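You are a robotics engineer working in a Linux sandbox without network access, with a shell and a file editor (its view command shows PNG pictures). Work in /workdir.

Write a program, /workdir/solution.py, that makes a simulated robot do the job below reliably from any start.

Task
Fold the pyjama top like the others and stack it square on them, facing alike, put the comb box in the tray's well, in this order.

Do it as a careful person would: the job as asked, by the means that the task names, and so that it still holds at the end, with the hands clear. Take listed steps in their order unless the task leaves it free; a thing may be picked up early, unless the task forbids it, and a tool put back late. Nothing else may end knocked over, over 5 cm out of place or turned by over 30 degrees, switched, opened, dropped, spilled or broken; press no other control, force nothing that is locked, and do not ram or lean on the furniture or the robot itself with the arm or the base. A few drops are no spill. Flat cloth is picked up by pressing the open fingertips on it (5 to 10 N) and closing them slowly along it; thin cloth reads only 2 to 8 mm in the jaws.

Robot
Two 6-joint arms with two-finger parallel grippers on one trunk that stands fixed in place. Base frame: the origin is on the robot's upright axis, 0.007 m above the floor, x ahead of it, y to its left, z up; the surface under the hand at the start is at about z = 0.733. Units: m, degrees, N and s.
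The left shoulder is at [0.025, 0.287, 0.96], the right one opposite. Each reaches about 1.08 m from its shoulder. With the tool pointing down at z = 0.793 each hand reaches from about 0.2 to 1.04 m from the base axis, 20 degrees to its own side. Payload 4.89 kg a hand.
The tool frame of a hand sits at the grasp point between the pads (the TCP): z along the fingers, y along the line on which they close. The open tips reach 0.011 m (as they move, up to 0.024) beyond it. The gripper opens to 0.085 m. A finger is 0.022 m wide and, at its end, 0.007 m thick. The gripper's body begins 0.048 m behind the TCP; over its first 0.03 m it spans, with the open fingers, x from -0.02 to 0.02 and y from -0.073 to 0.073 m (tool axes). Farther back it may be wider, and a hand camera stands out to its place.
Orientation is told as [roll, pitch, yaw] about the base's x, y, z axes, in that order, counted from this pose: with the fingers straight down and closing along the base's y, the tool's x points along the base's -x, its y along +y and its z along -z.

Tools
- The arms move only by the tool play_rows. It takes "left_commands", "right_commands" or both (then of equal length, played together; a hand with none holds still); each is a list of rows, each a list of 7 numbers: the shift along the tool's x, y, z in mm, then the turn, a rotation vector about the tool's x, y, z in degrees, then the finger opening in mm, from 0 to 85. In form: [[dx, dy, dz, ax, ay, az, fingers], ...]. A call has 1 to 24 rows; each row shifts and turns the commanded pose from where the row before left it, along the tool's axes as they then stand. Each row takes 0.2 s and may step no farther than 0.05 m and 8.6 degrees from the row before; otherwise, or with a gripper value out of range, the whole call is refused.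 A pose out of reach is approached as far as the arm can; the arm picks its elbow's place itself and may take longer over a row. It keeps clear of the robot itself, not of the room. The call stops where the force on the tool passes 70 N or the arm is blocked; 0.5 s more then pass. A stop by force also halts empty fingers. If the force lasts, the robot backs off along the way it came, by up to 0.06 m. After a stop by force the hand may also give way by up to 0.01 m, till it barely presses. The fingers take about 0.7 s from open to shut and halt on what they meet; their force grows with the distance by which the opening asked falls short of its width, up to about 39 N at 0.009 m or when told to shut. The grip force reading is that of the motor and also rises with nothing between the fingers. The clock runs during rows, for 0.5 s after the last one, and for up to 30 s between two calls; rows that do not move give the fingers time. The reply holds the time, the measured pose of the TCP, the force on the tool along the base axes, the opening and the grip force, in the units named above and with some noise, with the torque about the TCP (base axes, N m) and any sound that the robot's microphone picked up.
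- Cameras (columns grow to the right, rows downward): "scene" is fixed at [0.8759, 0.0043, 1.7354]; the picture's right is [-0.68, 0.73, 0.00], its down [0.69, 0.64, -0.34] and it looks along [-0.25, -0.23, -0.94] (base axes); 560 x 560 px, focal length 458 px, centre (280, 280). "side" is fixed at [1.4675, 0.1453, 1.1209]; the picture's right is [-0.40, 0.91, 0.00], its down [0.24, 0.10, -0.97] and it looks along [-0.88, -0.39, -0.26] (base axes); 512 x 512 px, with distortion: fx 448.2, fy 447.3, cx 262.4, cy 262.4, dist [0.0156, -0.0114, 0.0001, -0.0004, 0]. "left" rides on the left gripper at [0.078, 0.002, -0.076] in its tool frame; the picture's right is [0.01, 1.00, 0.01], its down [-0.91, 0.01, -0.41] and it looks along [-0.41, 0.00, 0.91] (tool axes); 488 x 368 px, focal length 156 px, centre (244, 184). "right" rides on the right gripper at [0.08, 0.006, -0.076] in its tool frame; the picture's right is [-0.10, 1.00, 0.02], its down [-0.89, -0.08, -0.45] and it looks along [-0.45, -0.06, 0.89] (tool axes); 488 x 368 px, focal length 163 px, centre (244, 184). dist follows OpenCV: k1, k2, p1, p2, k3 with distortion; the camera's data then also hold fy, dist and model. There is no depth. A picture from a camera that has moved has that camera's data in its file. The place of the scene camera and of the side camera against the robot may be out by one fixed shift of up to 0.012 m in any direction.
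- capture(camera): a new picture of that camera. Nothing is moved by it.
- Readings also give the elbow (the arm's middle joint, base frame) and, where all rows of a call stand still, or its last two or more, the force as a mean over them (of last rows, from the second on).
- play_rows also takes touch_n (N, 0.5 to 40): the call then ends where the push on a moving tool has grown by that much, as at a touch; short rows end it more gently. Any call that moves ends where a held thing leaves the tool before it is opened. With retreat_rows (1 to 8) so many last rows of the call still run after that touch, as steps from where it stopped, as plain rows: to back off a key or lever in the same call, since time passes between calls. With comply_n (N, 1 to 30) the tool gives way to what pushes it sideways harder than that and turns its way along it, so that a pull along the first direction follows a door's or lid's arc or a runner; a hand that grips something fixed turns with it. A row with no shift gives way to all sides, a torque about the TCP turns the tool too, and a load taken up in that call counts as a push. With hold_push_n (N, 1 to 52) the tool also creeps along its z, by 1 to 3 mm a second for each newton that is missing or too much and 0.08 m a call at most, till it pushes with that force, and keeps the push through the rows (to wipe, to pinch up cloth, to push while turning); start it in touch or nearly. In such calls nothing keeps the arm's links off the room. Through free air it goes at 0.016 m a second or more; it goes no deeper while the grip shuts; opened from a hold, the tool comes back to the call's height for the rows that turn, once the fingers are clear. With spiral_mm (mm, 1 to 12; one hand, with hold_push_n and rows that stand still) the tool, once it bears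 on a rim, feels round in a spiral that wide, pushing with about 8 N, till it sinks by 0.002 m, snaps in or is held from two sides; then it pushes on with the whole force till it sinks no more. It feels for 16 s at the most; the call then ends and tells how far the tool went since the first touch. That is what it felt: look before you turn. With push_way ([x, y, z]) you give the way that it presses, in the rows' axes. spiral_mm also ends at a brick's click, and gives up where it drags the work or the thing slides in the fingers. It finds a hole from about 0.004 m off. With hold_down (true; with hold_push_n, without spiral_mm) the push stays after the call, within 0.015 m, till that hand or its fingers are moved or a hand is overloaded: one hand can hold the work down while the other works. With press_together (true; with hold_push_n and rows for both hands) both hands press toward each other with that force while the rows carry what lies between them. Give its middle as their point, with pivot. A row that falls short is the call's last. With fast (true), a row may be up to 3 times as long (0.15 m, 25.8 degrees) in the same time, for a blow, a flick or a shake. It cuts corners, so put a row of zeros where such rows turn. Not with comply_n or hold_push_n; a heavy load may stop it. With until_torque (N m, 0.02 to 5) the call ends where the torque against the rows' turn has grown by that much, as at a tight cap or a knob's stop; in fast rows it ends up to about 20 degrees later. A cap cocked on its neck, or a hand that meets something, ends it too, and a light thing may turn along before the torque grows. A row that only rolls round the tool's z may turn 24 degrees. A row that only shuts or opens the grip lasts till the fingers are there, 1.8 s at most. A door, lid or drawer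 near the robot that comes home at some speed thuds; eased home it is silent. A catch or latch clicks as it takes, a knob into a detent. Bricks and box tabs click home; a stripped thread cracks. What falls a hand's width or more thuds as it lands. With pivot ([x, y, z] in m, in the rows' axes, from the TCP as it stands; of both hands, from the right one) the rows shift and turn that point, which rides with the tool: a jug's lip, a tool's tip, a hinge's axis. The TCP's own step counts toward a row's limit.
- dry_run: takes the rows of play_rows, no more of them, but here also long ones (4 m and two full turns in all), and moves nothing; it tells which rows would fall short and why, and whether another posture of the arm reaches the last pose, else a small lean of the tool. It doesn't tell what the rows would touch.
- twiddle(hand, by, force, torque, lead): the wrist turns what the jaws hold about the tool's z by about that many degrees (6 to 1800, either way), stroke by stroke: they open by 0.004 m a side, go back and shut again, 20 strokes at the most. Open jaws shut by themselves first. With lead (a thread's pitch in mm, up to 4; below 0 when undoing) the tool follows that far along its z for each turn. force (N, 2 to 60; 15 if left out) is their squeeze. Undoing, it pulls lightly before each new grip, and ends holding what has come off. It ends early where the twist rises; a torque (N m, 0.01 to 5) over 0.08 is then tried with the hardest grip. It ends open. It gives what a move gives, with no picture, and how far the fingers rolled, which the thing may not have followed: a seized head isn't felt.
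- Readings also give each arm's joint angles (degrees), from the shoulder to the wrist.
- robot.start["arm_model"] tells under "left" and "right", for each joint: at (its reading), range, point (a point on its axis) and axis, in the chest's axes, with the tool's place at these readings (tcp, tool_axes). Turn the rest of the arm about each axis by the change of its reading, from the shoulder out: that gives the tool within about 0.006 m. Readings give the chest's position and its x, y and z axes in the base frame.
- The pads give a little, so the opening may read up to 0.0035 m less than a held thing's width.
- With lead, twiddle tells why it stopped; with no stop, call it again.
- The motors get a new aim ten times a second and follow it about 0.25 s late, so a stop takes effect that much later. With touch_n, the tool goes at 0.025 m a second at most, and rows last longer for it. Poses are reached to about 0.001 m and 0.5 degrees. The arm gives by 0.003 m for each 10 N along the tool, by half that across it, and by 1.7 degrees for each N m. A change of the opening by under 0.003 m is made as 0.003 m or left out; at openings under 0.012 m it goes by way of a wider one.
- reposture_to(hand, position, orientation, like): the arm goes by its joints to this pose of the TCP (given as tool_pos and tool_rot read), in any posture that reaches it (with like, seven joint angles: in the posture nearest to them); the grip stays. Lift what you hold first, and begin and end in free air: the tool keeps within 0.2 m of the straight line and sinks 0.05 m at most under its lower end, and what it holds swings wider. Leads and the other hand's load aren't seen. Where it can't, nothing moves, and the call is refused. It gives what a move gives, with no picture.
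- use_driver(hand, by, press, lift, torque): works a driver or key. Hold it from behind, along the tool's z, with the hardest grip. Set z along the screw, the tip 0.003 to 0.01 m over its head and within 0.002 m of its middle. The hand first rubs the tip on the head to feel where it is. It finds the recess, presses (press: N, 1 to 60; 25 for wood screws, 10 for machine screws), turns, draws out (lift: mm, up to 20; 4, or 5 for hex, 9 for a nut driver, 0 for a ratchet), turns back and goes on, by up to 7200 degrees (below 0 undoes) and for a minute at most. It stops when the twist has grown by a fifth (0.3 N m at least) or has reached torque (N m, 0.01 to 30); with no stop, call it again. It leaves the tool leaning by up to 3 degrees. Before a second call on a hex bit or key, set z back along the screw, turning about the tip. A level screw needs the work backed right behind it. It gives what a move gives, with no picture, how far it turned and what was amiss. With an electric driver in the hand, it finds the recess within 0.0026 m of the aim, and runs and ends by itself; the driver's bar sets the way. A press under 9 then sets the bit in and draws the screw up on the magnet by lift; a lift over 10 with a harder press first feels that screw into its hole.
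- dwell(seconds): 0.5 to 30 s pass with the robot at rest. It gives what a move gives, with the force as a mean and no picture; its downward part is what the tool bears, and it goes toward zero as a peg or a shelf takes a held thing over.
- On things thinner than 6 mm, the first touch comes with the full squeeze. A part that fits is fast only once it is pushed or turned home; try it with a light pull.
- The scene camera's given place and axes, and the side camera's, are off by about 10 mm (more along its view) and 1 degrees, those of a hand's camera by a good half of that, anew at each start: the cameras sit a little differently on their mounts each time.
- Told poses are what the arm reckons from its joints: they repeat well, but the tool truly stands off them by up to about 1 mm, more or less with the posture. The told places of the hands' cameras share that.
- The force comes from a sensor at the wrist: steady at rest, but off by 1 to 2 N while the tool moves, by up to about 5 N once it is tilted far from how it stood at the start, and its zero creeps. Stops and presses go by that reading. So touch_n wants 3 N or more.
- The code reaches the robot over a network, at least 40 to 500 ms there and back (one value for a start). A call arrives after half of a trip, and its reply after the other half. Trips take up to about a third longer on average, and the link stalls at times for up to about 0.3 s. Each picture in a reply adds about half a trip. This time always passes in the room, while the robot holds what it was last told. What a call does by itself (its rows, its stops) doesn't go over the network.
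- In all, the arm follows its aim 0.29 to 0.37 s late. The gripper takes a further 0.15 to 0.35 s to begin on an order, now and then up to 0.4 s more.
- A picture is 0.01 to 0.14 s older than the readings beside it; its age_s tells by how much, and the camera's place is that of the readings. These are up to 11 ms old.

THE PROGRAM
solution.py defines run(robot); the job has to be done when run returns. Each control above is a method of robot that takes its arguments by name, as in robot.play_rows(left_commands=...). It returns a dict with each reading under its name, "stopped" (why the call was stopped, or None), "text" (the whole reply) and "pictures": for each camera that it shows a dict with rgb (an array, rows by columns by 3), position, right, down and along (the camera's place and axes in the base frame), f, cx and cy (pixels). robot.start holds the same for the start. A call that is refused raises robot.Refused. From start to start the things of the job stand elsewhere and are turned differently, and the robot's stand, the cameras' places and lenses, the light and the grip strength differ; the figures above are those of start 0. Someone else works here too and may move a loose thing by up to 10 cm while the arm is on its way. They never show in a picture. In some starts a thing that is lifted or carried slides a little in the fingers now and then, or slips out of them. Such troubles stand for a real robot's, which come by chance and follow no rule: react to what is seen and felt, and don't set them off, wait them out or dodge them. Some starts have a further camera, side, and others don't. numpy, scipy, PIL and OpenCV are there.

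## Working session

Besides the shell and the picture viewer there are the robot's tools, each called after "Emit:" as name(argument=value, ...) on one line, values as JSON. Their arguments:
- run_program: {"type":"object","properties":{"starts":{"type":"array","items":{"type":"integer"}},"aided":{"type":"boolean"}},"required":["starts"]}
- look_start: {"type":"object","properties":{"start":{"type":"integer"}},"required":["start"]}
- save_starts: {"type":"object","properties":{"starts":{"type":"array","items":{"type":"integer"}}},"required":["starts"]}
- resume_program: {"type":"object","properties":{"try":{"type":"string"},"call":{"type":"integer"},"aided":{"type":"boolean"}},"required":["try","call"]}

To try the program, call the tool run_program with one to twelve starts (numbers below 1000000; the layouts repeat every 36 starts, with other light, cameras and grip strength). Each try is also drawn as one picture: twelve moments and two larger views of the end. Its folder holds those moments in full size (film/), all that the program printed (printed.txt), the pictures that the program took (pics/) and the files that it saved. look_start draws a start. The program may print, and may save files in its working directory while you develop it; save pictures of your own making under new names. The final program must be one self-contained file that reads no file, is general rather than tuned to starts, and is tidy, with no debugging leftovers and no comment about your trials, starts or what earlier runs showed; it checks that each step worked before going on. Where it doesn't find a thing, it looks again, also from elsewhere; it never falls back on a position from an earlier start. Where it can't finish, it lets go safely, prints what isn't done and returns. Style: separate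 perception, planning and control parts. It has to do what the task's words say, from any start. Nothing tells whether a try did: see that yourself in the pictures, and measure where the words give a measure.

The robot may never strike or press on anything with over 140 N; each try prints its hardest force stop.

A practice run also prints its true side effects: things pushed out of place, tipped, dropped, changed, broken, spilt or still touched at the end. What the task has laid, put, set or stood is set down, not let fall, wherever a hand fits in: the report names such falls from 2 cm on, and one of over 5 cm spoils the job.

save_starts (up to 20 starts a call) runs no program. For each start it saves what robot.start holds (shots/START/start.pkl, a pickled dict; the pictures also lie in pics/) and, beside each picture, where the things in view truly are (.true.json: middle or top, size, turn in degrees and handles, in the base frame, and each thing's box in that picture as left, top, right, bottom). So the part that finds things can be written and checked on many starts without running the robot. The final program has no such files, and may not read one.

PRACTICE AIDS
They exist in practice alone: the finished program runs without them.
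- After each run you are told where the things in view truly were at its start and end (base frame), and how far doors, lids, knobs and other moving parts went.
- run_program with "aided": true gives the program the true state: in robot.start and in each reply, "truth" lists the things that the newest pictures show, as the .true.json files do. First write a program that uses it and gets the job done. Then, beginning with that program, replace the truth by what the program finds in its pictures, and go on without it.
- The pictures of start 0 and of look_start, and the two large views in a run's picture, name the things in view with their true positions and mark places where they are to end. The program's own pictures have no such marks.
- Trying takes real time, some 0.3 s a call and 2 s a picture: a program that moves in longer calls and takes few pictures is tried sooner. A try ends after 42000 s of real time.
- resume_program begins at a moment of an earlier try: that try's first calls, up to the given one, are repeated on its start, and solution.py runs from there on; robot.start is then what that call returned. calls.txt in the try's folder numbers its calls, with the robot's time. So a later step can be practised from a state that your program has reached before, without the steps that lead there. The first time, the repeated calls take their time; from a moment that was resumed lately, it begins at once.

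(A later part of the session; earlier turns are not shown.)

View /workdir/view/a.png

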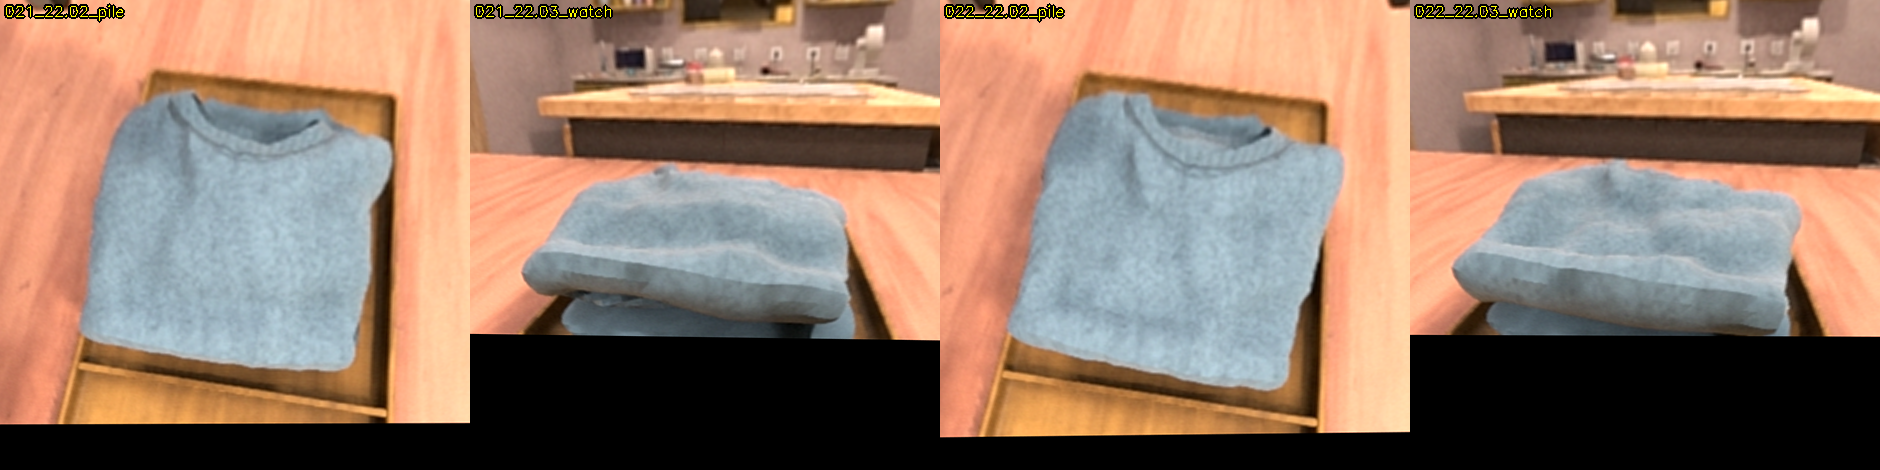

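```bash
cd /workdir && ls && wc -l src/*.py exp/dev.py
```

```text
__pycache__
exp
mk.sh
pics
runs
shots
solution.py
src
start0
tools
view
  120 src/00_head.py
  139 src/10_view.py
   94 src/12_calib.py
  134 src/14_things.py
  172 src/20_cloth.py
  105 src/40_kin.py
  231 src/42_room.py
  129 src/44_spread.py
  107 src/46_fold.py
  108 src/60_arms.py
   35 src/62_eyes.py
  154 src/64_skills.py
  138 src/80_job.py
   63 exp/dev.py
 1729 total
```

```bash
cd /workdir && cat src/00_head.py src/10_view.py src/14_things.py
```

```text
"""Fold the pyjama top, stack it on the pile in the tray, and put the comb box in the tray's well."""
from dataclasses import dataclass, replace
from functools import reduce
from itertools import combinations, product

import cv2
import numpy as np
from scipy import ndimage, optimize
from scipy.spatial import cKDTree
from scipy.spatial.transform import Rotation

HANDS = ("left", "right")
UP = np.array([0.0, 0.0, 1.0])
FINGERTIP = 0.024  # how far the shut fingers reach beyond the TCP

# Rough sizes of the things, in metres; each is measured anew.
TABLE_SIZE, TABLE_HEIGHT = (0.8, 1.2), 0.74
FLOOR_HEIGHT, RIM_HEIGHT, PILE_HEIGHT = 0.005, 0.0195, 0.04
BOX_SIZE, BOX_HEIGHT = (0.11, 0.033), 0.018


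# =====================================================================================
# Geometry
# =====================================================================================

def unit(v):
    v = np.asarray(v, float)
    return v / np.maximum(np.linalg.norm(v, axis=-1, keepdims=True), 1e-12)


def length(v):
    return np.linalg.norm(v, axis=-1)


def across(v):
    """A flat vector turned a quarter turn to the left."""
    v = np.asarray(v, float)
    return np.stack([-v[..., 1], v[..., 0]], -1)


def heading(degrees):
    return np.stack([np.cos(np.radians(degrees)), np.sin(np.radians(degrees))], -1)


def bearing(v):
    return np.degrees(np.arctan2(v[..., 1], v[..., 0]))


def wrap(degrees):
    return (degrees + 180.0) % 360.0 - 180.0


def at(xy, z=0.0):
    """Flat points or vectors, given a height."""
    xy = np.asarray(xy, float)[..., :2]
    return np.concatenate([xy, np.broadcast_to(np.asarray(z, float)[..., None], xy.shape[:-1] + (1,))], -1)


def dotted(polygon, spacing):
    """Points along a closed polygon, no farther apart than this."""
    polygon = np.asarray(polygon, float)
    return np.vstack([np.linspace(a, b, int(np.ceil(length(b - a) / spacing)), endpoint=False)
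                      for a, b in zip(polygon, np.roll(polygon, -1, axis=0))])


def turn_about(axis, degrees):
    return Rotation.from_rotvec(unit(axis) * np.radians(degrees)).as_matrix()


def tool_axes(pointing, closing):
    """The tool's axes, as columns, for fingers that point and close along these directions."""
    z = unit(pointing)
    y = unit(closing - z * (closing @ z))
    return np.column_stack([np.cross(y, z), y, z])


@dataclass
class Frame:
    """Level axes: the first runs along the bearing, the second to the left of it."""
    origin: np.ndarray
    angle: float

    def place(self, local):
        return self.origin + np.asarray(local, float) @ heading(np.array([self.angle, self.angle + 90]))

    def local(self, places):
        return (np.asarray(places)[..., :2] - self.origin) @ heading(np.array([self.angle, self.angle + 90])).T


@dataclass
class Oblong:
    """A level rectangle: its middle, the bearing of its first side, its two sides, and its height."""
    centre: np.ndarray
    angle: float
    size: np.ndarray
    z: float = 0.0

    @classmethod
    def around(cls, places, z=0.0):
        """The smallest one round these places, its longer side first."""
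        centre, size, angle = cv2.minAreaRect(1000 * np.asarray(places, np.float32))
        return cls(np.array(centre) / 1000, angle + 90 * (size[1] > size[0]), np.sort(size)[::-1] / 1000, z)

    @property
    def axes(self):
        return np.array([heading(self.angle), heading(self.angle + 90)])

    def local(self, places):
        return (np.asarray(places)[..., :2] - self.centre) @ self.axes.T

    def place(self, local):
        return self.centre + np.asarray(local, float) @ self.axes

    def corners(self, margin=0.0):
        return self.place(np.array([(1, 1), (-1, 1), (-1, -1), (1, -1)]) * (self.size / 2 + margin))

    def outside(self, places):
        """The distance from the outline: negative inside it."""
        beyond = np.abs(self.local(places)) - self.size / 2
        return length(np.maximum(beyond, 0)) + np.minimum(beyond.max(-1), 0)


# =====================================================================================
# Perception: pictures and maps
# =====================================================================================

class Grid:
    """A map seen from above. Its columns run along the given bearing."""

    def __init__(self, centre, size, step, angle=0.0):
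        self.step = step
        self.axes = np.array([heading(angle), heading(angle + 90)])
        self.columns, self.rows = (np.broadcast_to(size, 2) / step).astype(int)
        self.origin = np.asarray(centre, float)[:2] - step * (np.array([self.columns, self.rows]) - 1) / 2 @ self.axes

    def place(self, cells):
        return self.origin + self.step * np.asarray(cells, float) @ self.axes

    def cell(self, places):
        return (np.asarray(places, float)[..., :2] - self.origin) @ self.axes.T / self.step

    def places(self):
        return self.place(np.stack(np.meshgrid(np.arange(self.columns), np.arange(self.rows)), -1))

    def sample(self, image, places):
        cells = self.cell(places)
        return ndimage.map_coordinates(image, [cells[..., 1], cells[..., 0]], order=1, mode="nearest", output=float)

    def redraw(self, image, other):
        """An image of this map, as the other map would show it."""
        matrix = np.column_stack([self.axes @ other.axes.T * other.step / self.step, self.cell(other.origin)])
        return cv2.warpAffine(image.astype(np.float32, copy=False), matrix, (other.columns, other.rows),
                              flags=cv2.INTER_LINEAR | cv2.WARP_INVERSE_MAP)

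    def paint(self, polygon):
        mask = np.zeros((self.rows, self.columns), np.uint8)
        return cv2.fillPoly(mask, [np.round(16 * self.cell(polygon)).astype(np.int32)], 1, shift=4) > 0


class View:
    """A picture, the place of the camera that took it, and the part of it that the gripper leaves free."""

    def __init__(self, picture):
        self.rgb = np.asarray(picture["rgb"], np.float32)
        self.focal, self.middle = picture["f"], np.array([picture["cx"], picture["cy"]]) - 0.5
        axes = np.column_stack([picture[key] for key in ("right", "down", "along")])
        self.told = np.array(picture["position"], float), Rotation.from_matrix(axes).as_matrix()
        self.pos, self.axes = self.told
        self.free = np.ones(self.rgb.shape[:2], np.uint8)
        self.wood, self.contrast = None, None

    def correct(self, error):
        """Allow for the camera's error on its mount: a shift and a rotation vector, in its own axes."""
        pos, axes = self.told
        self.pos, self.axes = pos + axes @ error[:3], axes @ Rotation.from_rotvec(error[3:]).as_matrix()
        return self

    def hide(self, points):
        hull = cv2.convexHull(np.clip(self.project(points), -3000, 3000).astype(np.int32))
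        cv2.fillConvexPoly(self.free, hull, 0)

    def hide_fingers(self, pos, axes, width):
        inner, tip = width / 2 - 0.003, 0.028 - width / 7
        finger = [(0.014, inner + y, z) for y in (0, 0.014) for z in (tip, tip - 0.045)]
        links = [(0.02, inner + 0.003, tip - 0.04), (0.02, inner + 0.033, tip - 0.04), (0.024, 0.082, -0.055),
                 (0.024, 0.082, -0.07), (0.024, 0.01, -0.07)]
        for part, side in product((finger, links), (1, -1)):
            self.hide(pos + np.array([(s * x, side * y, z) for x, y, z in part for s in (1, -1)]) @ axes.T)
        self.hide(pos + np.array(list(product((-0.035, 0.035), (-0.045, 0.045), (-0.05, -0.07)))) @ axes.T)

    def project(self, points):
        local = (points - self.pos) @ self.axes
        return self.middle + self.focal * local[..., :2] / np.maximum(local[..., 2:], 1e-3)

    def rays(self, pixels):
        return at((pixels - self.middle) / self.focal, 1.0) @ self.axes.T

    def cast(self, pixels, z):
        """Where these pixels lie on a level plane."""
        rays = self.rays(pixels)
        return self.pos[:2] + rays[..., :2] * ((z - self.pos[2]) / np.minimum(rays[..., 2], -1e-3))[..., None]

    def plan(self, grid, z):
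        """The picture as a map of a level plane, and the mask of what it shows of that plane."""
        pixels = np.clip(self.project(at(grid.places(), z)), -9, 9999).astype(np.float32)
        return (cv2.remap(self.rgb, pixels, None, cv2.INTER_CUBIC, borderMode=cv2.BORDER_REPLICATE).clip(1, 255),
                cv2.remap(self.free, pixels, None, cv2.INTER_NEAREST) > 0)

    def learn_colours(self, table):
        """Note the table's colour in this picture, and how much bluer the cloth is."""
        rgb, seen = self.plan(Grid(table.centre, table.size - 0.03, 0.006, table.angle), table.z)
        self.wood = wood(rgb, seen)
        bluer = blueness(rgb) - blueness(self.wood)
        cloth = seen & (bluer > 0.17) & (rgb[..., 0] < 0.65 * self.wood[0]) & (rgb[..., 1] > 0.35 * self.wood[1])
        self.contrast = np.median(bluer[cloth]) if cloth.sum() > 60 else 0.4
        return self

    def clothness(self, rgb):
        """About 0 for wood and 1 for cloth."""
        return (blueness(rgb) - blueness(self.wood)) / self.contrast * (rgb[..., 0] < 0.9 * self.wood[0])


def blur(image, sigma):
    return cv2.GaussianBlur(image.astype(np.float32), (0, 0), sigma)


def grow(mask, cells):
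    """A mask widened by so many cells, or narrowed if that is negative."""
    size = 2 * int(round(abs(cells))) + 1
    disc = cv2.getStructuringElement(cv2.MORPH_ELLIPSE, (size, size))
    return (cv2.dilate if cells > 0 else cv2.erode)(mask.astype(np.uint8), disc) > 0


def pieces(mask):
    """The connected parts of a mask, the largest first."""
    count, labels, stats, _ = cv2.connectedComponentsWithStats(mask.astype(np.uint8), connectivity=4)
    return [labels == 1 + i for i in np.argsort(-stats[1:, cv2.CC_STAT_AREA])[:8]]


def blueness(rgb):
    return (rgb[..., 2] - rgb[..., 0]) / (rgb[..., 2] + rgb[..., 0] + 20.0)


def wood(rgb, seen):
    """The table's colour in a map: the bright, warm colour that fills much of it."""
    warm = rgb[seen & (blueness(rgb) < -0.03)]
    if len(warm) < 100:
        return np.full(3, 255.0)
    return np.median(warm[warm.sum(-1) >= 0.75 * np.percentile(warm.sum(-1), 85)], axis=0)


def blend(views, grid, z, measure):
    """The mean of a measure of the views' maps, in which near views count most, and the mask of what any shows."""
    total, weight = 0.0, 1e-9
    for view in views:
        value, seen = measure(view, *view.plan(grid, z))
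        trust = seen * ((view.pos[2] - z) / length(at(grid.places(), z) - view.pos) ** 3) ** 2
        total, weight = total + trust * value, weight + trust
    return total / weight, weight > 1e-8


# =====================================================================================
# Perception: tray, pile and comb box
# =====================================================================================

@dataclass
class Tray:
    """The rim's bearing points away from the well, and the pile's toward its collar."""
    rim: Oblong
    well: Oblong
    pile: Oblong = None
    clarity: float = 0.0


def _ridges(view, rgb, seen):
    light = np.log(rgb.sum(-1))
    return (blur(light, 1.2) - blur(light, 3.0)).clip(-0.06, 0.06), grow(seen & (view.clothness(rgb) < 0.6), -5)


def fit_tray(views, middle, z):
    """The tray round a pile: the tops of its rim and of its divider are five thin, bright lines."""
    grid = Grid(middle, 0.58, 0.001)
    ridges = blend(views, grid, z + RIM_HEIGHT, _ridges)[0].astype(np.float32)

    def line_pair(profile, low, high, gaps):
        return max((np.max(score := profile[low:high] + profile[low + gap:high + gap]), low + np.argmax(score), gap)
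                   for gap in gaps)

    def fit(angle):
        turned = Grid(middle, (0.52, 0.38), 0.001, angle)
        image = grid.redraw(ridges, turned)
        lengthwise, crosswise = image[95:285].mean(0), image[:, 70:380].mean(1)
        ends, near, depth = line_pair(lengthwise, 20, 100, range(62, 80))
        sides, right, width = line_pair(crosswise, 40, 115, range(200, 256))
        far = near + 315 + np.argmax(lengthwise[near + 315:near + 372])
        oblong = lambda span, wall: Oblong(turned.place([near + span / 2, right + width / 2]), angle,
                                           np.array([span, width]) / 1000 + wall, z + RIM_HEIGHT)
        return Tray(oblong(far - near, 0.005), oblong(depth, -0.005), clarity=(ends + sides + lengthwise[far]) / 5)

    best = lambda angles: max(map(fit, angles), key=lambda tray: tray.clarity)
    return best(best(np.arange(-180, 180, 1.5)).rim.angle + np.arange(-1.5, 1.6, 0.25))


def follow_tray(views, tray):
    """Where a known tray now stands, with its pile; None if its five lines do not show near where it was."""
    rim = tray.rim
    grid, stencil = Grid(rim.centre, 0.75, 0.001), Grid(rim.centre, rim.size + 0.01, 0.001, rim.angle)
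    ridges = blend(views, grid, rim.z, _ridges)[0].astype(np.float32)
    places = stencil.places()
    lines = (1 - np.minimum(abs(rim.outside(places) + 0.0025), abs(tray.well.outside(places) - 0.0025)) / 0.0012).clip(0)

    def fit(angle):
        turned = Grid(rim.centre, rim.size + 0.25, 0.001, angle)
        scores = cv2.matchTemplate(grid.redraw(ridges, turned), (lines / lines.sum()).astype(np.float32), cv2.TM_CCORR)
        _, clarity, _, corner = cv2.minMaxLoc(scores)
        return clarity, angle, turned.place(corner + stencil.cell(rim.centre))

    best = lambda angles: max(map(fit, angles), key=lambda found: found[0])
    clarity, angle, centre = best(best(rim.angle + np.arange(-45, 46, 1.5))[1] + np.arange(-1, 1.1, 0.25))
    DBG(follow=clarity, shift=centre - rim.centre, turn=angle - rim.angle)
    moved = lambda part: replace(part, centre=Frame(centre, angle).place(rim.local(part.centre)), angle=part.angle + angle - rim.angle)
    return Tray(moved(rim), moved(tray.well), moved(tray.pile), clarity) if clarity > 0.008 else None


def cloth_map(views, grid, z):
    """Where the views show cloth on a level plane, and what they show of that plane at all."""
    share, seen = blend(views, grid, z, lambda view, rgb, seen: (view.clothness(rgb).clip(-0.1, 1.0), seen))
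    return blur(share, 0.0015 / grid.step) > 0.45, seen


def _bands(view, rgb, seen):
    """How much brighter each spot of cloth is than the cloth round it."""
    cloth = grow(seen & (view.clothness(rgb) > 0.6), -2)
    mean = lambda sigma: blur(np.log(rgb.sum(-1)) * cloth, sigma) / (blur(cloth, sigma) + 1e-6)
    return mean(3) - mean(9), cloth


def measure_pile(views, tray, z):
    """The pile's outline, with its bearing toward the edge that has the collar's dark band in its middle."""
    grid = Grid(tray.rim.centre, tray.rim.size + 0.02, 0.001, tray.rim.angle)
    blobs = pieces(grow(grow(cloth_map(views, grid, z)[0], -8), 8))
    if not blobs:
        return None
    local = tray.rim.local(grid.places()[blobs[0]])
    low, high = np.percentile(local, [0.2, 99.8], axis=0)
    pile = Oblong(tray.rim.place((low + high) / 2), tray.rim.angle, high - low, z)
    shade = blend(views, grid, z, _bands)[0]
    arc = heading(np.linspace(110, 250, 25))

    def collar(end):
        return max(-grid.sample(shade, pile.place(end * (arc * (depth, 0.05) + (pile.size[0] / 2, 0)))).mean()
                   for depth in np.arange(0.035, 0.07, 0.003))

    DBG(collar=np.round([collar(1), collar(-1)], 3))
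    return pile if collar(1) >= collar(-1) else replace(pile, angle=pile.angle + 180)


def find_tray(views, table):
    """The tray, as what lies round one of the patches of cloth."""
    grid = Grid(table.centre, table.size, 0.004, table.angle)
    blobs = pieces(grow(cloth_map(views, grid, table.z + PILE_HEIGHT)[0], -12))
    trays = [fit_tray(views, grid.places()[blob].mean(0), table.z) for blob in blobs[:3]]
    DBG(clarity=[round(float(t.clarity), 4) for t in trays])
    tray = max(trays, key=lambda tray: tray.clarity, default=None)
    if tray is None or tray.clarity < 0.008:
        return None
    tray.pile = measure_pile(views, tray, table.z + PILE_HEIGHT)
    return tray if tray.pile else None


def _pallor(view, rgb, seen):
    """How much more blue light a spot has than the wood, unless it is blue cloth."""
    return np.where(rgb[..., 0] > 0.85 * view.wood[0], (rgb[..., 2] - view.wood[2]) / view.wood.mean(), 0.0), seen


def find_box(views, grid, z, allowed):
    """The comb box's top: a pale oblong of about its size, in the allowed part of the map."""
    pallor, seen = blend(views, grid, z + BOX_HEIGHT, _pallor)
    pallor = blur(pallor * (seen & allowed), 0.001 / grid.step)
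    broad = blur(pallor, 0.008 / grid.step)
    for _ in range(4):
        peak = np.unravel_index(np.argmax(broad), broad.shape)
        if broad[peak] < 0.1:
            break
        labels = ndimage.label(grow(grow(pallor > 0.55 * broad[peak], 0.003 / grid.step), -0.003 / grid.step))[0]
        blob = ndimage.binary_fill_holes(labels == max(labels[peak], 1))
        places = grid.places()[blob]
        spread, axes = np.linalg.eigh(np.cov(places.T))
        box = Oblong(places.mean(0), bearing(axes[:, 1]), np.sqrt(12 * spread[::-1]), z + BOX_HEIGHT)
        if np.all(np.abs(box.size - BOX_SIZE) < (0.022, 0.012)):
            return box
        broad[grow(blob, 0.02 / grid.step)] = 0
    return None
```

```bash
cd /workdir && cat src/12_calib.py src/20_cloth.py src/40_kin.py
```

```text
# =====================================================================================
# Perception: the table, and the hand cameras' errors from its grain
# =====================================================================================

def find_table(views, z):
    """The table's top: the oblong whose edges, brighter inside, fall on the same lines in all views."""
    grid = Grid((1.0, 0.0), (1.5, 2.2), 0.005)
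    places = grid.places()
    slope, weight = np.zeros(places.shape), np.full(places.shape[:2], 0.1)
    for view in views:
        rgb, seen = view.plan(grid, z)
        trust = grow(seen, -2) / (1 + (length(places - view.pos[:2]) / (view.pos[2] - z)) ** 2)
        slope += trust[..., None] * np.stack(np.gradient(blur(np.log(rgb.sum(-1)), 0.7))[::-1], -1).clip(-0.15, 0.15)
        weight += trust
    slope /= weight[..., None]
    places, slope = places[length(slope) > 0.03], slope[length(slope) > 0.03]

    def sides(way, usual):
        profile = np.bincount(np.round(places @ way / grid.step).astype(int) + 500, slope @ way, 1000)
        return max((np.max(score := profile[:-n] - profile[n:]), (np.argmax(score) - 500 + n / 2) * grid.step,
                    n * grid.step) for n in range(int(0.92 * usual / grid.step), int(1.08 * usual / grid.step)))

    fits = {angle: np.array([sides(heading(angle), TABLE_SIZE[0]), sides(heading(angle + 90), TABLE_SIZE[1])])
            for angle in np.arange(-30, 30, 0.4)}
    angle = max(fits, key=lambda angle: fits[angle][:, 0].sum())
    return Oblong(fits[angle][:, 1] @ heading(np.array([angle, angle + 90])), angle, fits[angle][:, 2], z)


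def _grain(view, grid, z):
    """A map of the bare table's grain, and where it is sharp enough to be matched."""
    rgb, seen = view.plan(grid, z)
    seen &= length(grid.places() - view.pos[:2]) < 1.4 * (view.pos[2] - z)
    share = blur(rgb / wood(rgb, seen), 1.5)
    bare = grow(seen & (share.mean(-1) > 0.7) & (np.ptp(share, axis=-1) < 0.13), -5)
    light = np.log(rgb.sum(-1))
    return blur(light, 0.8) - blur(light, 4.0), bare


def _match_patch(one, other, cell, half, search):
    """Where a patch of one map lies in the other, and a matrix that weighs how sure that is in each direction."""
    cut = lambda image, r: image[cell[1] - r:cell[1] + r + 1, cell[0] - r:cell[0] + r + 1]
    fit = cv2.matchTemplate(cut(other, half + search), cut(one, half), cv2.TM_CCOEFF_NORMED)
    _, best, _, (u, v) = cv2.minMaxLoc(fit)
    if best < 0.65 or not (0 < u < 2 * search and 0 < v < 2 * search):
        return None
    peak = fit[v - 1:v + 2, u - 1:u + 2].astype(float)
    slope = np.array([peak[1, 2] - peak[1, 0], peak[2, 1] - peak[0, 1]]) / 2
    twist = (peak[0, 2] + peak[2, 0] - peak[0, 0] - peak[2, 2]) / 4
    bend = np.array([[2 * best - peak[1, 0] - peak[1, 2], twist], [twist, 2 * best - peak[0, 1] - peak[2, 1]]])
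    if np.linalg.eigvalsh(bend)[0] < 0.004:
        return None
    return cell + np.array([u, v]) - search + np.linalg.solve(bend, slope), np.linalg.cholesky(bend / (1.02 - best)).T


def match_grain(views, z):
    """For each pair of views: the pixels in both that show the same spots of the table, and their weights."""
    grid, half, search = Grid((0.85, 0.0), (1.0, 1.6), 0.002), 16, 16
    maps = [_grain(view, grid, z) for view in views]
    rim = half + search
    cells = np.mgrid[rim:grid.columns - rim:24, rim:grid.rows - rim:24].reshape(2, -1).T
    usable = [ndimage.minimum_filter(bare, 2 * half + 1)[cells[:, 1], cells[:, 0]] for _, bare in maps]
    pairs = []
    for i, j in combinations(range(len(views)), 2):
        found = [(cell, *match) for cell in cells[usable[i] & usable[j]]
                 if (match := _match_patch(maps[i][0], maps[j][0], cell, half, search))]
        if len(found) >= 4:
            here, there, weights = map(np.array, zip(*found))
            pairs.append((i, j, views[i].project(at(grid.place(here), z)),
                          views[j].project(at(grid.place(there), z)), weights))
    return pairs


def calibrate(views, hands, z, doubt):
    """Each hand camera's error and the table's height (known to within doubt) that make the views agree."""
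    pairs = match_grain(views, z)
    usual = np.array([0.006] * 3 + [0.01] * 3)
    unpack = lambda x: (dict(zip(HANDS, x[:12].reshape(2, 6) * usual)), z + x[12] * doubt)

    def misses(x):
        errors, height = unpack(x)
        for view, hand in zip(views, hands):
            view.correct(errors[hand])
        return np.concatenate([np.zeros((0, 2))] + [
            np.einsum("nij,nj->ni", weights, views[i].cast(here, height) - views[j].cast(there, height))
            for i, j, here, there, weights in pairs]) / 0.001

    x = np.zeros(13)
    for tolerance in (20.0, 6.0, 2.0, 1.0, 0.6):
        trust = 1 / (1 + (length(misses(x))[:, None] / tolerance) ** 2)
        x = optimize.least_squares(lambda x: np.r_[(misses(x) * trust).ravel(), x], x, max_nfev=4).x
    DBG(n=len(trust), good=int((length(misses(x)) < 0.8).sum()), med=np.median(length(misses(x))))
    return unpack(x)


# =====================================================================================
# Perception: the pyjama top
# =====================================================================================

@dataclass
class Grip:
    """A spot on the cloth's outline, and the direction in which it points away from the cloth."""
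    place: np.ndarray
    outward: np.ndarray
    sharpness: float = 0.0


class Shape:
    """The outline of the top as it lies."""

    def __init__(self, grid, mask):
        self.grid, mask = grid, np.pad(mask[1:-1, 1:-1], 1)
        self.places = grid.places()[mask]
        self.centre, self.area = self.places.mean(0), mask.sum() * grid.step ** 2
        self.depth = grid.step * (ndimage.distance_transform_edt(mask) - ndimage.distance_transform_edt(~mask)
                                  - mask + 0.5)
        contour = max(cv2.findContours(mask.astype(np.uint8), cv2.RETR_EXTERNAL, cv2.CHAIN_APPROX_NONE)[0], key=len)
        self.outline = grid.place(ndimage.gaussian_filter1d(contour[:, 0].astype(float), 1.0, axis=0, mode="wrap"))
        self.slope = -unit(np.stack(np.gradient(blur(self.depth, 3))[::-1], -1)) @ grid.axes
        self.normals = self.slope[contour[:, 0, 1], contour[:, 0, 0]]

    def grip(self, place, sharpness=0.0):
        return Grip(place, unit(place - self.places[length(self.places - place) < 0.035].mean(0)), sharpness)

    def extreme(self, way, near=None, within=0.04):
        """The spot that lies farthest in a direction, perhaps only of those near a place."""
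        outline = self.outline
        if near is not None:
            outline = outline[length(outline - near) < within + length(outline - near).min()]
        return self.grip(outline[np.argmax(outline @ way)])

    def oblong(self, angle, z=0.0):
        """The oblong, of about this bearing, whose sides run along the outline."""
        for _ in range(2):
            local = Frame(self.centre, angle).local(self.outline)
            sides = [local[(self.normals @ heading(angle + 90 * i) > 0.6) & (np.abs(local[:, 1 - i % 2]) < 0.06)] for i in range(4)]
            if min(map(len, sides)) < 10:
                return None
            angle += np.degrees(np.mean([np.polyfit(*side.T, 1)[0] for side in sides[1::2]]))
        high, low = np.reshape([np.median(side[:, i % 2]) for i, side in enumerate(sides)], (2, 2))
        return Oblong(Frame(self.centre, angle).place((high + low) / 2), angle, high - low, z)

    def tips(self):
        """The spots that stick out, the sharpest first: sharp is what leads in a wide range of directions."""
        leaders = self.outline[np.argmax(self.outline @ heading(np.arange(0, 360, 2)).T, axis=0)]
        tips = []
        while len(leaders):
            close = length(leaders[:, None] - leaders) < 0.014
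            group = close[np.argmax(close.sum(1))]
            tips.append(self.grip(np.median(leaders[group], axis=0), 2.0 * group.sum()))
            leaders = leaders[~group]
        return [tip for tip in tips if tip.sharpness >= 16]


def find_top(views, table, tray, height=0.003):
    """The largest patch of cloth that is not the pile, and whether the views show all of it."""
    grid = Grid(table.centre, table.size - 0.008, 0.002, table.angle)
    cloth, seen = cloth_map(views, grid, table.z + height)
    for view in views:
        shadow = view.cast(view.project(at(tray.rim.corners(-0.012), table.z + 0.035)), table.z)
        outline = cv2.convexHull(np.vstack([shadow, tray.rim.corners()]).astype(np.float32))[:, 0]
        cloth &= ~grid.paint(outline)
    blobs = pieces(grow(grow(cloth, -2), 2))
    if not blobs or blobs[0].sum() * grid.step ** 2 < 0.008:
        return None, False
    mask = ndimage.binary_fill_holes(pieces(cloth & grow(blobs[0], 3))[0])
    return Shape(grid, mask), not (grow(mask, 3) & ~seen).any()


class Pattern:
    """The cut of a flat top: x runs from the middle of the hem to the collar, y to the left."""

    HEM, ARMPIT, CUFF, SLEEVE, SHOULDER, NECK = HALF = np.array(
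        [(0.0, 0.140), (0.225, 0.144), (0.215, 0.183), (0.290, 0.213), (0.338, 0.122), (0.382, 0.048)])
    OUTLINE = np.vstack([HALF, [(0.375, 0.0)], HALF[::-1] * (1, -1)])
    MIDDLE, WAIST = np.array([(0.19, 0.0), (0.075, 0.141)])

    def __init__(self):
        self.grid = Grid(self.MIDDLE, 1.0, 0.002)
        self.shape = Shape(self.grid, self.grid.paint(self.OUTLINE))

    def scores(self, shape, poses, tolerance):
        """For poses (x, y, bearing): the length of outline that the shape shares with the pattern, less what spills."""
        places, normals = shape.outline[::4], shape.normals[::4]
        axes = heading(poses[:, 2:] + (0, 90))
        local = np.einsum("pnj,pij->pni", places - poses[:, None, :2], axes)
        columns, rows = np.moveaxis(np.round(self.grid.cell(local)).astype(int).clip(0, self.grid.rows - 1), -1, 0)
        depth = self.shape.depth[rows, columns]
        alike = np.einsum("pni,pij,nj->pn", self.shape.slope[rows, columns], axes, normals).clip(0) ** 8
        return 0.009 * (alike / (1 + (depth / tolerance) ** 2) - 0.6 * (-depth / 0.04 - 0.3).clip(0, 1)).sum(1)

    def fits(self, shape):
        """The ways in which the pattern can lie on the shape, the best first."""
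        poses = np.array([(*(tip.place - Frame(0, angle).place(corner * (1, side))), angle)
                          for tip, side in product(shape.tips(), (1, -1))
                          for corner, points in ((self.HEM, 135), (self.SLEEVE, 75), (self.NECK, 15))
                          for angle in bearing(tip.outward) - side * points + np.arange(-48, 49, 4)])
        fits, nudges = [], np.array(list(product((0, -1, 1), repeat=3))) * (1, 1, 250)
        poses = poses[np.argsort(-self.scores(shape, poses, 0.015))]
        while len(fits) < 6 and len(poses):
            pose = poses[0]
            for step in (0.012, 0.008, 0.008, 0.004, 0.004, 0.004, 0.002, 0.002):
                scores = self.scores(shape, pose + step * nudges, 0.01)
                pose = pose + step * nudges[np.argmax(scores)]
            fits.append(Lie(shape, Frame(pose[:2], wrap(pose[2])), scores.max()))
            poses = poses[1:][(length(poses[1:, :2] - pose[:2]) > 0.06) | (np.abs(wrap(poses[1:, 2] - pose[2])) > 22)]
        return sorted(fits, key=lambda lie: -lie.score)


@dataclass
class Lie:
    """One reading of how the top lies: the frame of its pattern, and the length of outline that agrees with it."""
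    shape: Shape
    frame: Frame
    score: float

    def corner(self, spot):
        """The grip at a corner of the pattern, if one shows near where it should be."""
        place = self.frame.place(spot)
        way = unit(place - self.frame.place(Pattern.MIDDLE))
        tips = [tip for tip in self.shape.tips() if tip.sharpness > 50 and length(tip.place - place) < 0.075]
        if tips:
            return min(tips, key=lambda tip: length(tip.place - place))
        grip = self.shape.extreme(way, place, 0.03)
        return grip if length(grip.place - place) < 0.04 else None

    def shoulder(self, spot):
        """The grip at a shoulder of the pattern, if the cloth's edge runs there."""
        edge = self.edge(spot - (0.07, 0), (1, 0))
        return Grip(self.frame.place(edge), heading(self.frame.angle + 15 * np.sign(spot[1]))) if abs(edge[0] - spot[0]) < 0.035 else None

    def outermost(self, side, low, high):
        """The spot of the outline, between two stations on the axis, that lies farthest out on one side."""
        local = self.frame.local(self.shape.outline)
        return local[np.argmax(side * local[:, 1] - (local[:, 0] < low) - (local[:, 0] > high))]

    def edge(self, start, way):
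        """Where a line from a spot of the pattern, in one of its directions, leaves the cloth; in the pattern's frame."""
        line = np.asarray(start) + np.outer(np.arange(0, 0.3, 0.001), unit(way))
        return line[np.argmax(self.shape.grid.sample(self.shape.depth, self.frame.place(line)) < 0)]

    def centred(self):
        """This lie, with its axis through the middles of the waist and the neck, and its origin on the hem."""
        horns = [self.shape.extreme(heading(self.frame.angle + 15 * side), self.frame.place(Pattern.NECK * (1, side)), 0.025)
                 for side in (1, -1)]
        waist = self.frame.place(np.mean([self.edge((x, 0.0), (0, side)) for x in (0.06, 0.1) for side in (1, -1)], axis=0))
        lie = replace(self, frame=Frame(waist, bearing((horns[0].place + horns[1].place) / 2 - waist)))
        return replace(lie, frame=Frame(lie.frame.place(lie.edge((0.0, 0.0), (-1, 0))), lie.frame.angle))

    def collar(self):
        """The middle of the collar's edge."""
        return self.edge((0.25, 0.0), (1, 0))

    def shows_collar(self):
        return self.score > 0.55 and self.collar()[0] > 0.34


def neckline(views, lie, z):
    """How clearly the front's deep, round neckline shows below the collar's edge."""
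    grid = Grid(lie.frame.place(lie.collar()), 0.26, 0.001, lie.frame.angle)
    shade = blend(views, grid, z + 0.004, _bands)[0]
    arc = heading(np.linspace(115, 245, 27))
    marks = [-grid.sample(shade, lie.frame.place(lie.collar() + arc * (depth, width) + (0, aside)))
             for depth, width, aside in product(np.arange(0.038, 0.066, 0.003), (0.044, 0.05, 0.056), np.arange(-0.024, 0.025, 0.003))]
    return np.max(np.percentile(marks, 30, axis=1))


# =====================================================================================
# Planning: what the arms can reach
# =====================================================================================

@dataclass
class Aim:
    """Where a hand is to be; what is left out stays as it is. The opening is in mm."""
    pos: object = None
    axes: object = None
    opening: object = None

    @classmethod
    def tips_at(cls, point, axes, opening=None):
        """The aim that brings the lowest edge of the fingertips to this point."""
        return cls(np.asarray(point) - cls(np.zeros(3), axes).tips, axes, opening)

    @property
    def tips(self):
        return self.pos + FINGERTIP * self.axes[:, 2] - 0.011 * np.clip(5 * self.axes[2, 0], -1, 1) * self.axes[:, 0]

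    def shifted(self, shift, opening=None):
        return Aim(self.pos + shift, self.axes, opening)


class Reach:
    """What one arm can reach: a shoulder on an upright axis, two links in a plane, and an offset wrist."""

    ROLL_LIMIT = 168.0

    def __init__(self, model, chest):
        points, axes = np.array(model["point"]), np.array(model["axis"])
        normal = unit(axes[1])
        in_plane = lambda v: length(v - normal * (v @ normal))
        self.base = points[0] + chest
        self.upper, self.fore = in_plane(points[3] - points[1]), in_plane(points[4] - points[3])
        self.offset = (points[5] - points[0]) @ normal
        self.wrist = abs((points[6] - points[5]) @ axes[5])
        self.tool = abs((np.array(model["tcp"]) - points[5]) @ axes[6])

    def outward(self, point):
        """The flat direction in which the arm stretches when its wrist is over this point."""
        way = np.asarray(point)[..., :2] - self.base[:2]
        return heading(bearing(way) - np.degrees(np.arcsin(np.clip(self.offset / length(way), -1, 1))))

    def _wrist(self, pos, pointing):
        centre = pos - self.tool * pointing
        normal = at(across(self.outward(centre)))
        link = unit(np.cross(pointing, normal))
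        return centre - self.wrist * link - self.offset * normal, link

    def slack(self, pos, pointing):
        """How much farther the arm could stretch from this pose."""
        return self.upper + self.fore - length(self._wrist(pos, pointing)[0] - self.base)

    def roll(self, pos, axes):
        """The last joint's turn from its middle."""
        link = self._wrist(pos, axes[:, 2])[1]
        return np.degrees(np.arctan2(np.cross(link, axes[:, 0]) @ axes[:, 2], -link @ axes[:, 0]))

    def rolled(self, pos, pointing, roll):
        """The tool's axes for a pointing direction and a turn of the last joint."""
        x = turn_about(-pointing, roll) @ -self._wrist(pos, pointing)[1]
        return np.column_stack([x, np.cross(pointing, x), pointing])

    def leaning(self, pos, lean, roll=0.0):
        """The tool's axes with the fingers leaning outward from straight down."""
        pointing = at(self.outward(pos) * np.sin(np.radians(lean)), -np.cos(np.radians(lean)))
        return self.rolled(pos, pointing, roll)

    def yaw(self, aim):
        """The tool's yaw, were its outward lean taken away."""
        return self.roll(aim.pos, aim.axes) + bearing(self.outward(aim.pos))

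    def holding(self, point, lean, yaw):
        """The aim that has the fingertips at this point."""
        roll = np.clip(yaw - bearing(self.outward(point)), -self.ROLL_LIMIT, self.ROLL_LIMIT)
        return Aim.tips_at(point, self.leaning(point, lean, roll))

    def least_lean(self, point):
        """The least outward lean with which the fingertips get to this point with some stretch to spare."""
        leans = np.arange(0.0, 86.0)
        sine, cosine, tool = np.sin(np.radians(leans)), np.cos(np.radians(leans)), self.tool + FINGERTIP
        out, rise = (point[:2] - self.base[:2]) @ self.outward(point), point[2] - self.base[2]
        stretch = np.hypot(out - tool * sine - self.wrist * cosine, rise + tool * cosine - self.wrist * sine)
        return leans[np.argmax(np.minimum(self.upper + self.fore - stretch, 0.04))]

    def body(self, aim, opening=0.03):
        """The middles and radii of balls that fill the hand, its camera and the arm; the fingers come first."""
        half = opening / 2
        jaw = ((half, 0.013, 0.011), (half + 0.002, -0.008, 0.012), (half + 0.016, -0.035, 0.018), (0.046, -0.063, 0.022))
        hand = np.array([(0, side * y, z, radius) for y, z, radius in jaw for side in (1, -1)] +
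                        [(0, 0, -0.075, 0.028), (0, 0, -0.115, 0.042), (0.078, 0, -0.088, 0.026), (0, 0, -0.17, 0.045),
                         (0, 0, -0.22, 0.05), (0, 0, -0.26, 0.05)])
        wrist, link = self._wrist(aim.pos, aim.axes[:, 2])
        way, normal = unit(wrist - self.base), unit(np.cross(UP, wrist - self.base))
        far = min(length(wrist - self.base), self.upper + self.fore)
        foot = (far ** 2 + self.upper ** 2 - self.fore ** 2) / (2 * far)
        elbow = self.base + foot * way + np.sqrt(max(self.upper ** 2 - foot ** 2, 0)) * np.cross(way, normal)
        aside = self.offset * normal
        links = ((wrist + aside, wrist + aside + self.wrist * link, 0.05, 3), (wrist, wrist + aside, 0.05, 3),
                 (elbow, wrist, 0.048, 7), (elbow + 1.1 * aside, elbow, 0.065, 3), (self.base + aside, elbow + aside, 0.06, 6))
        arm = np.vstack([np.linspace([*a, radius], [*b, radius], count, endpoint=False) for a, b, radius, count in links])
        return np.vstack([aim.pos + hand[:, :3] @ aim.axes.T, arm[:, :3]]), np.r_[hand[:, 3], arm[:, 3]]
```

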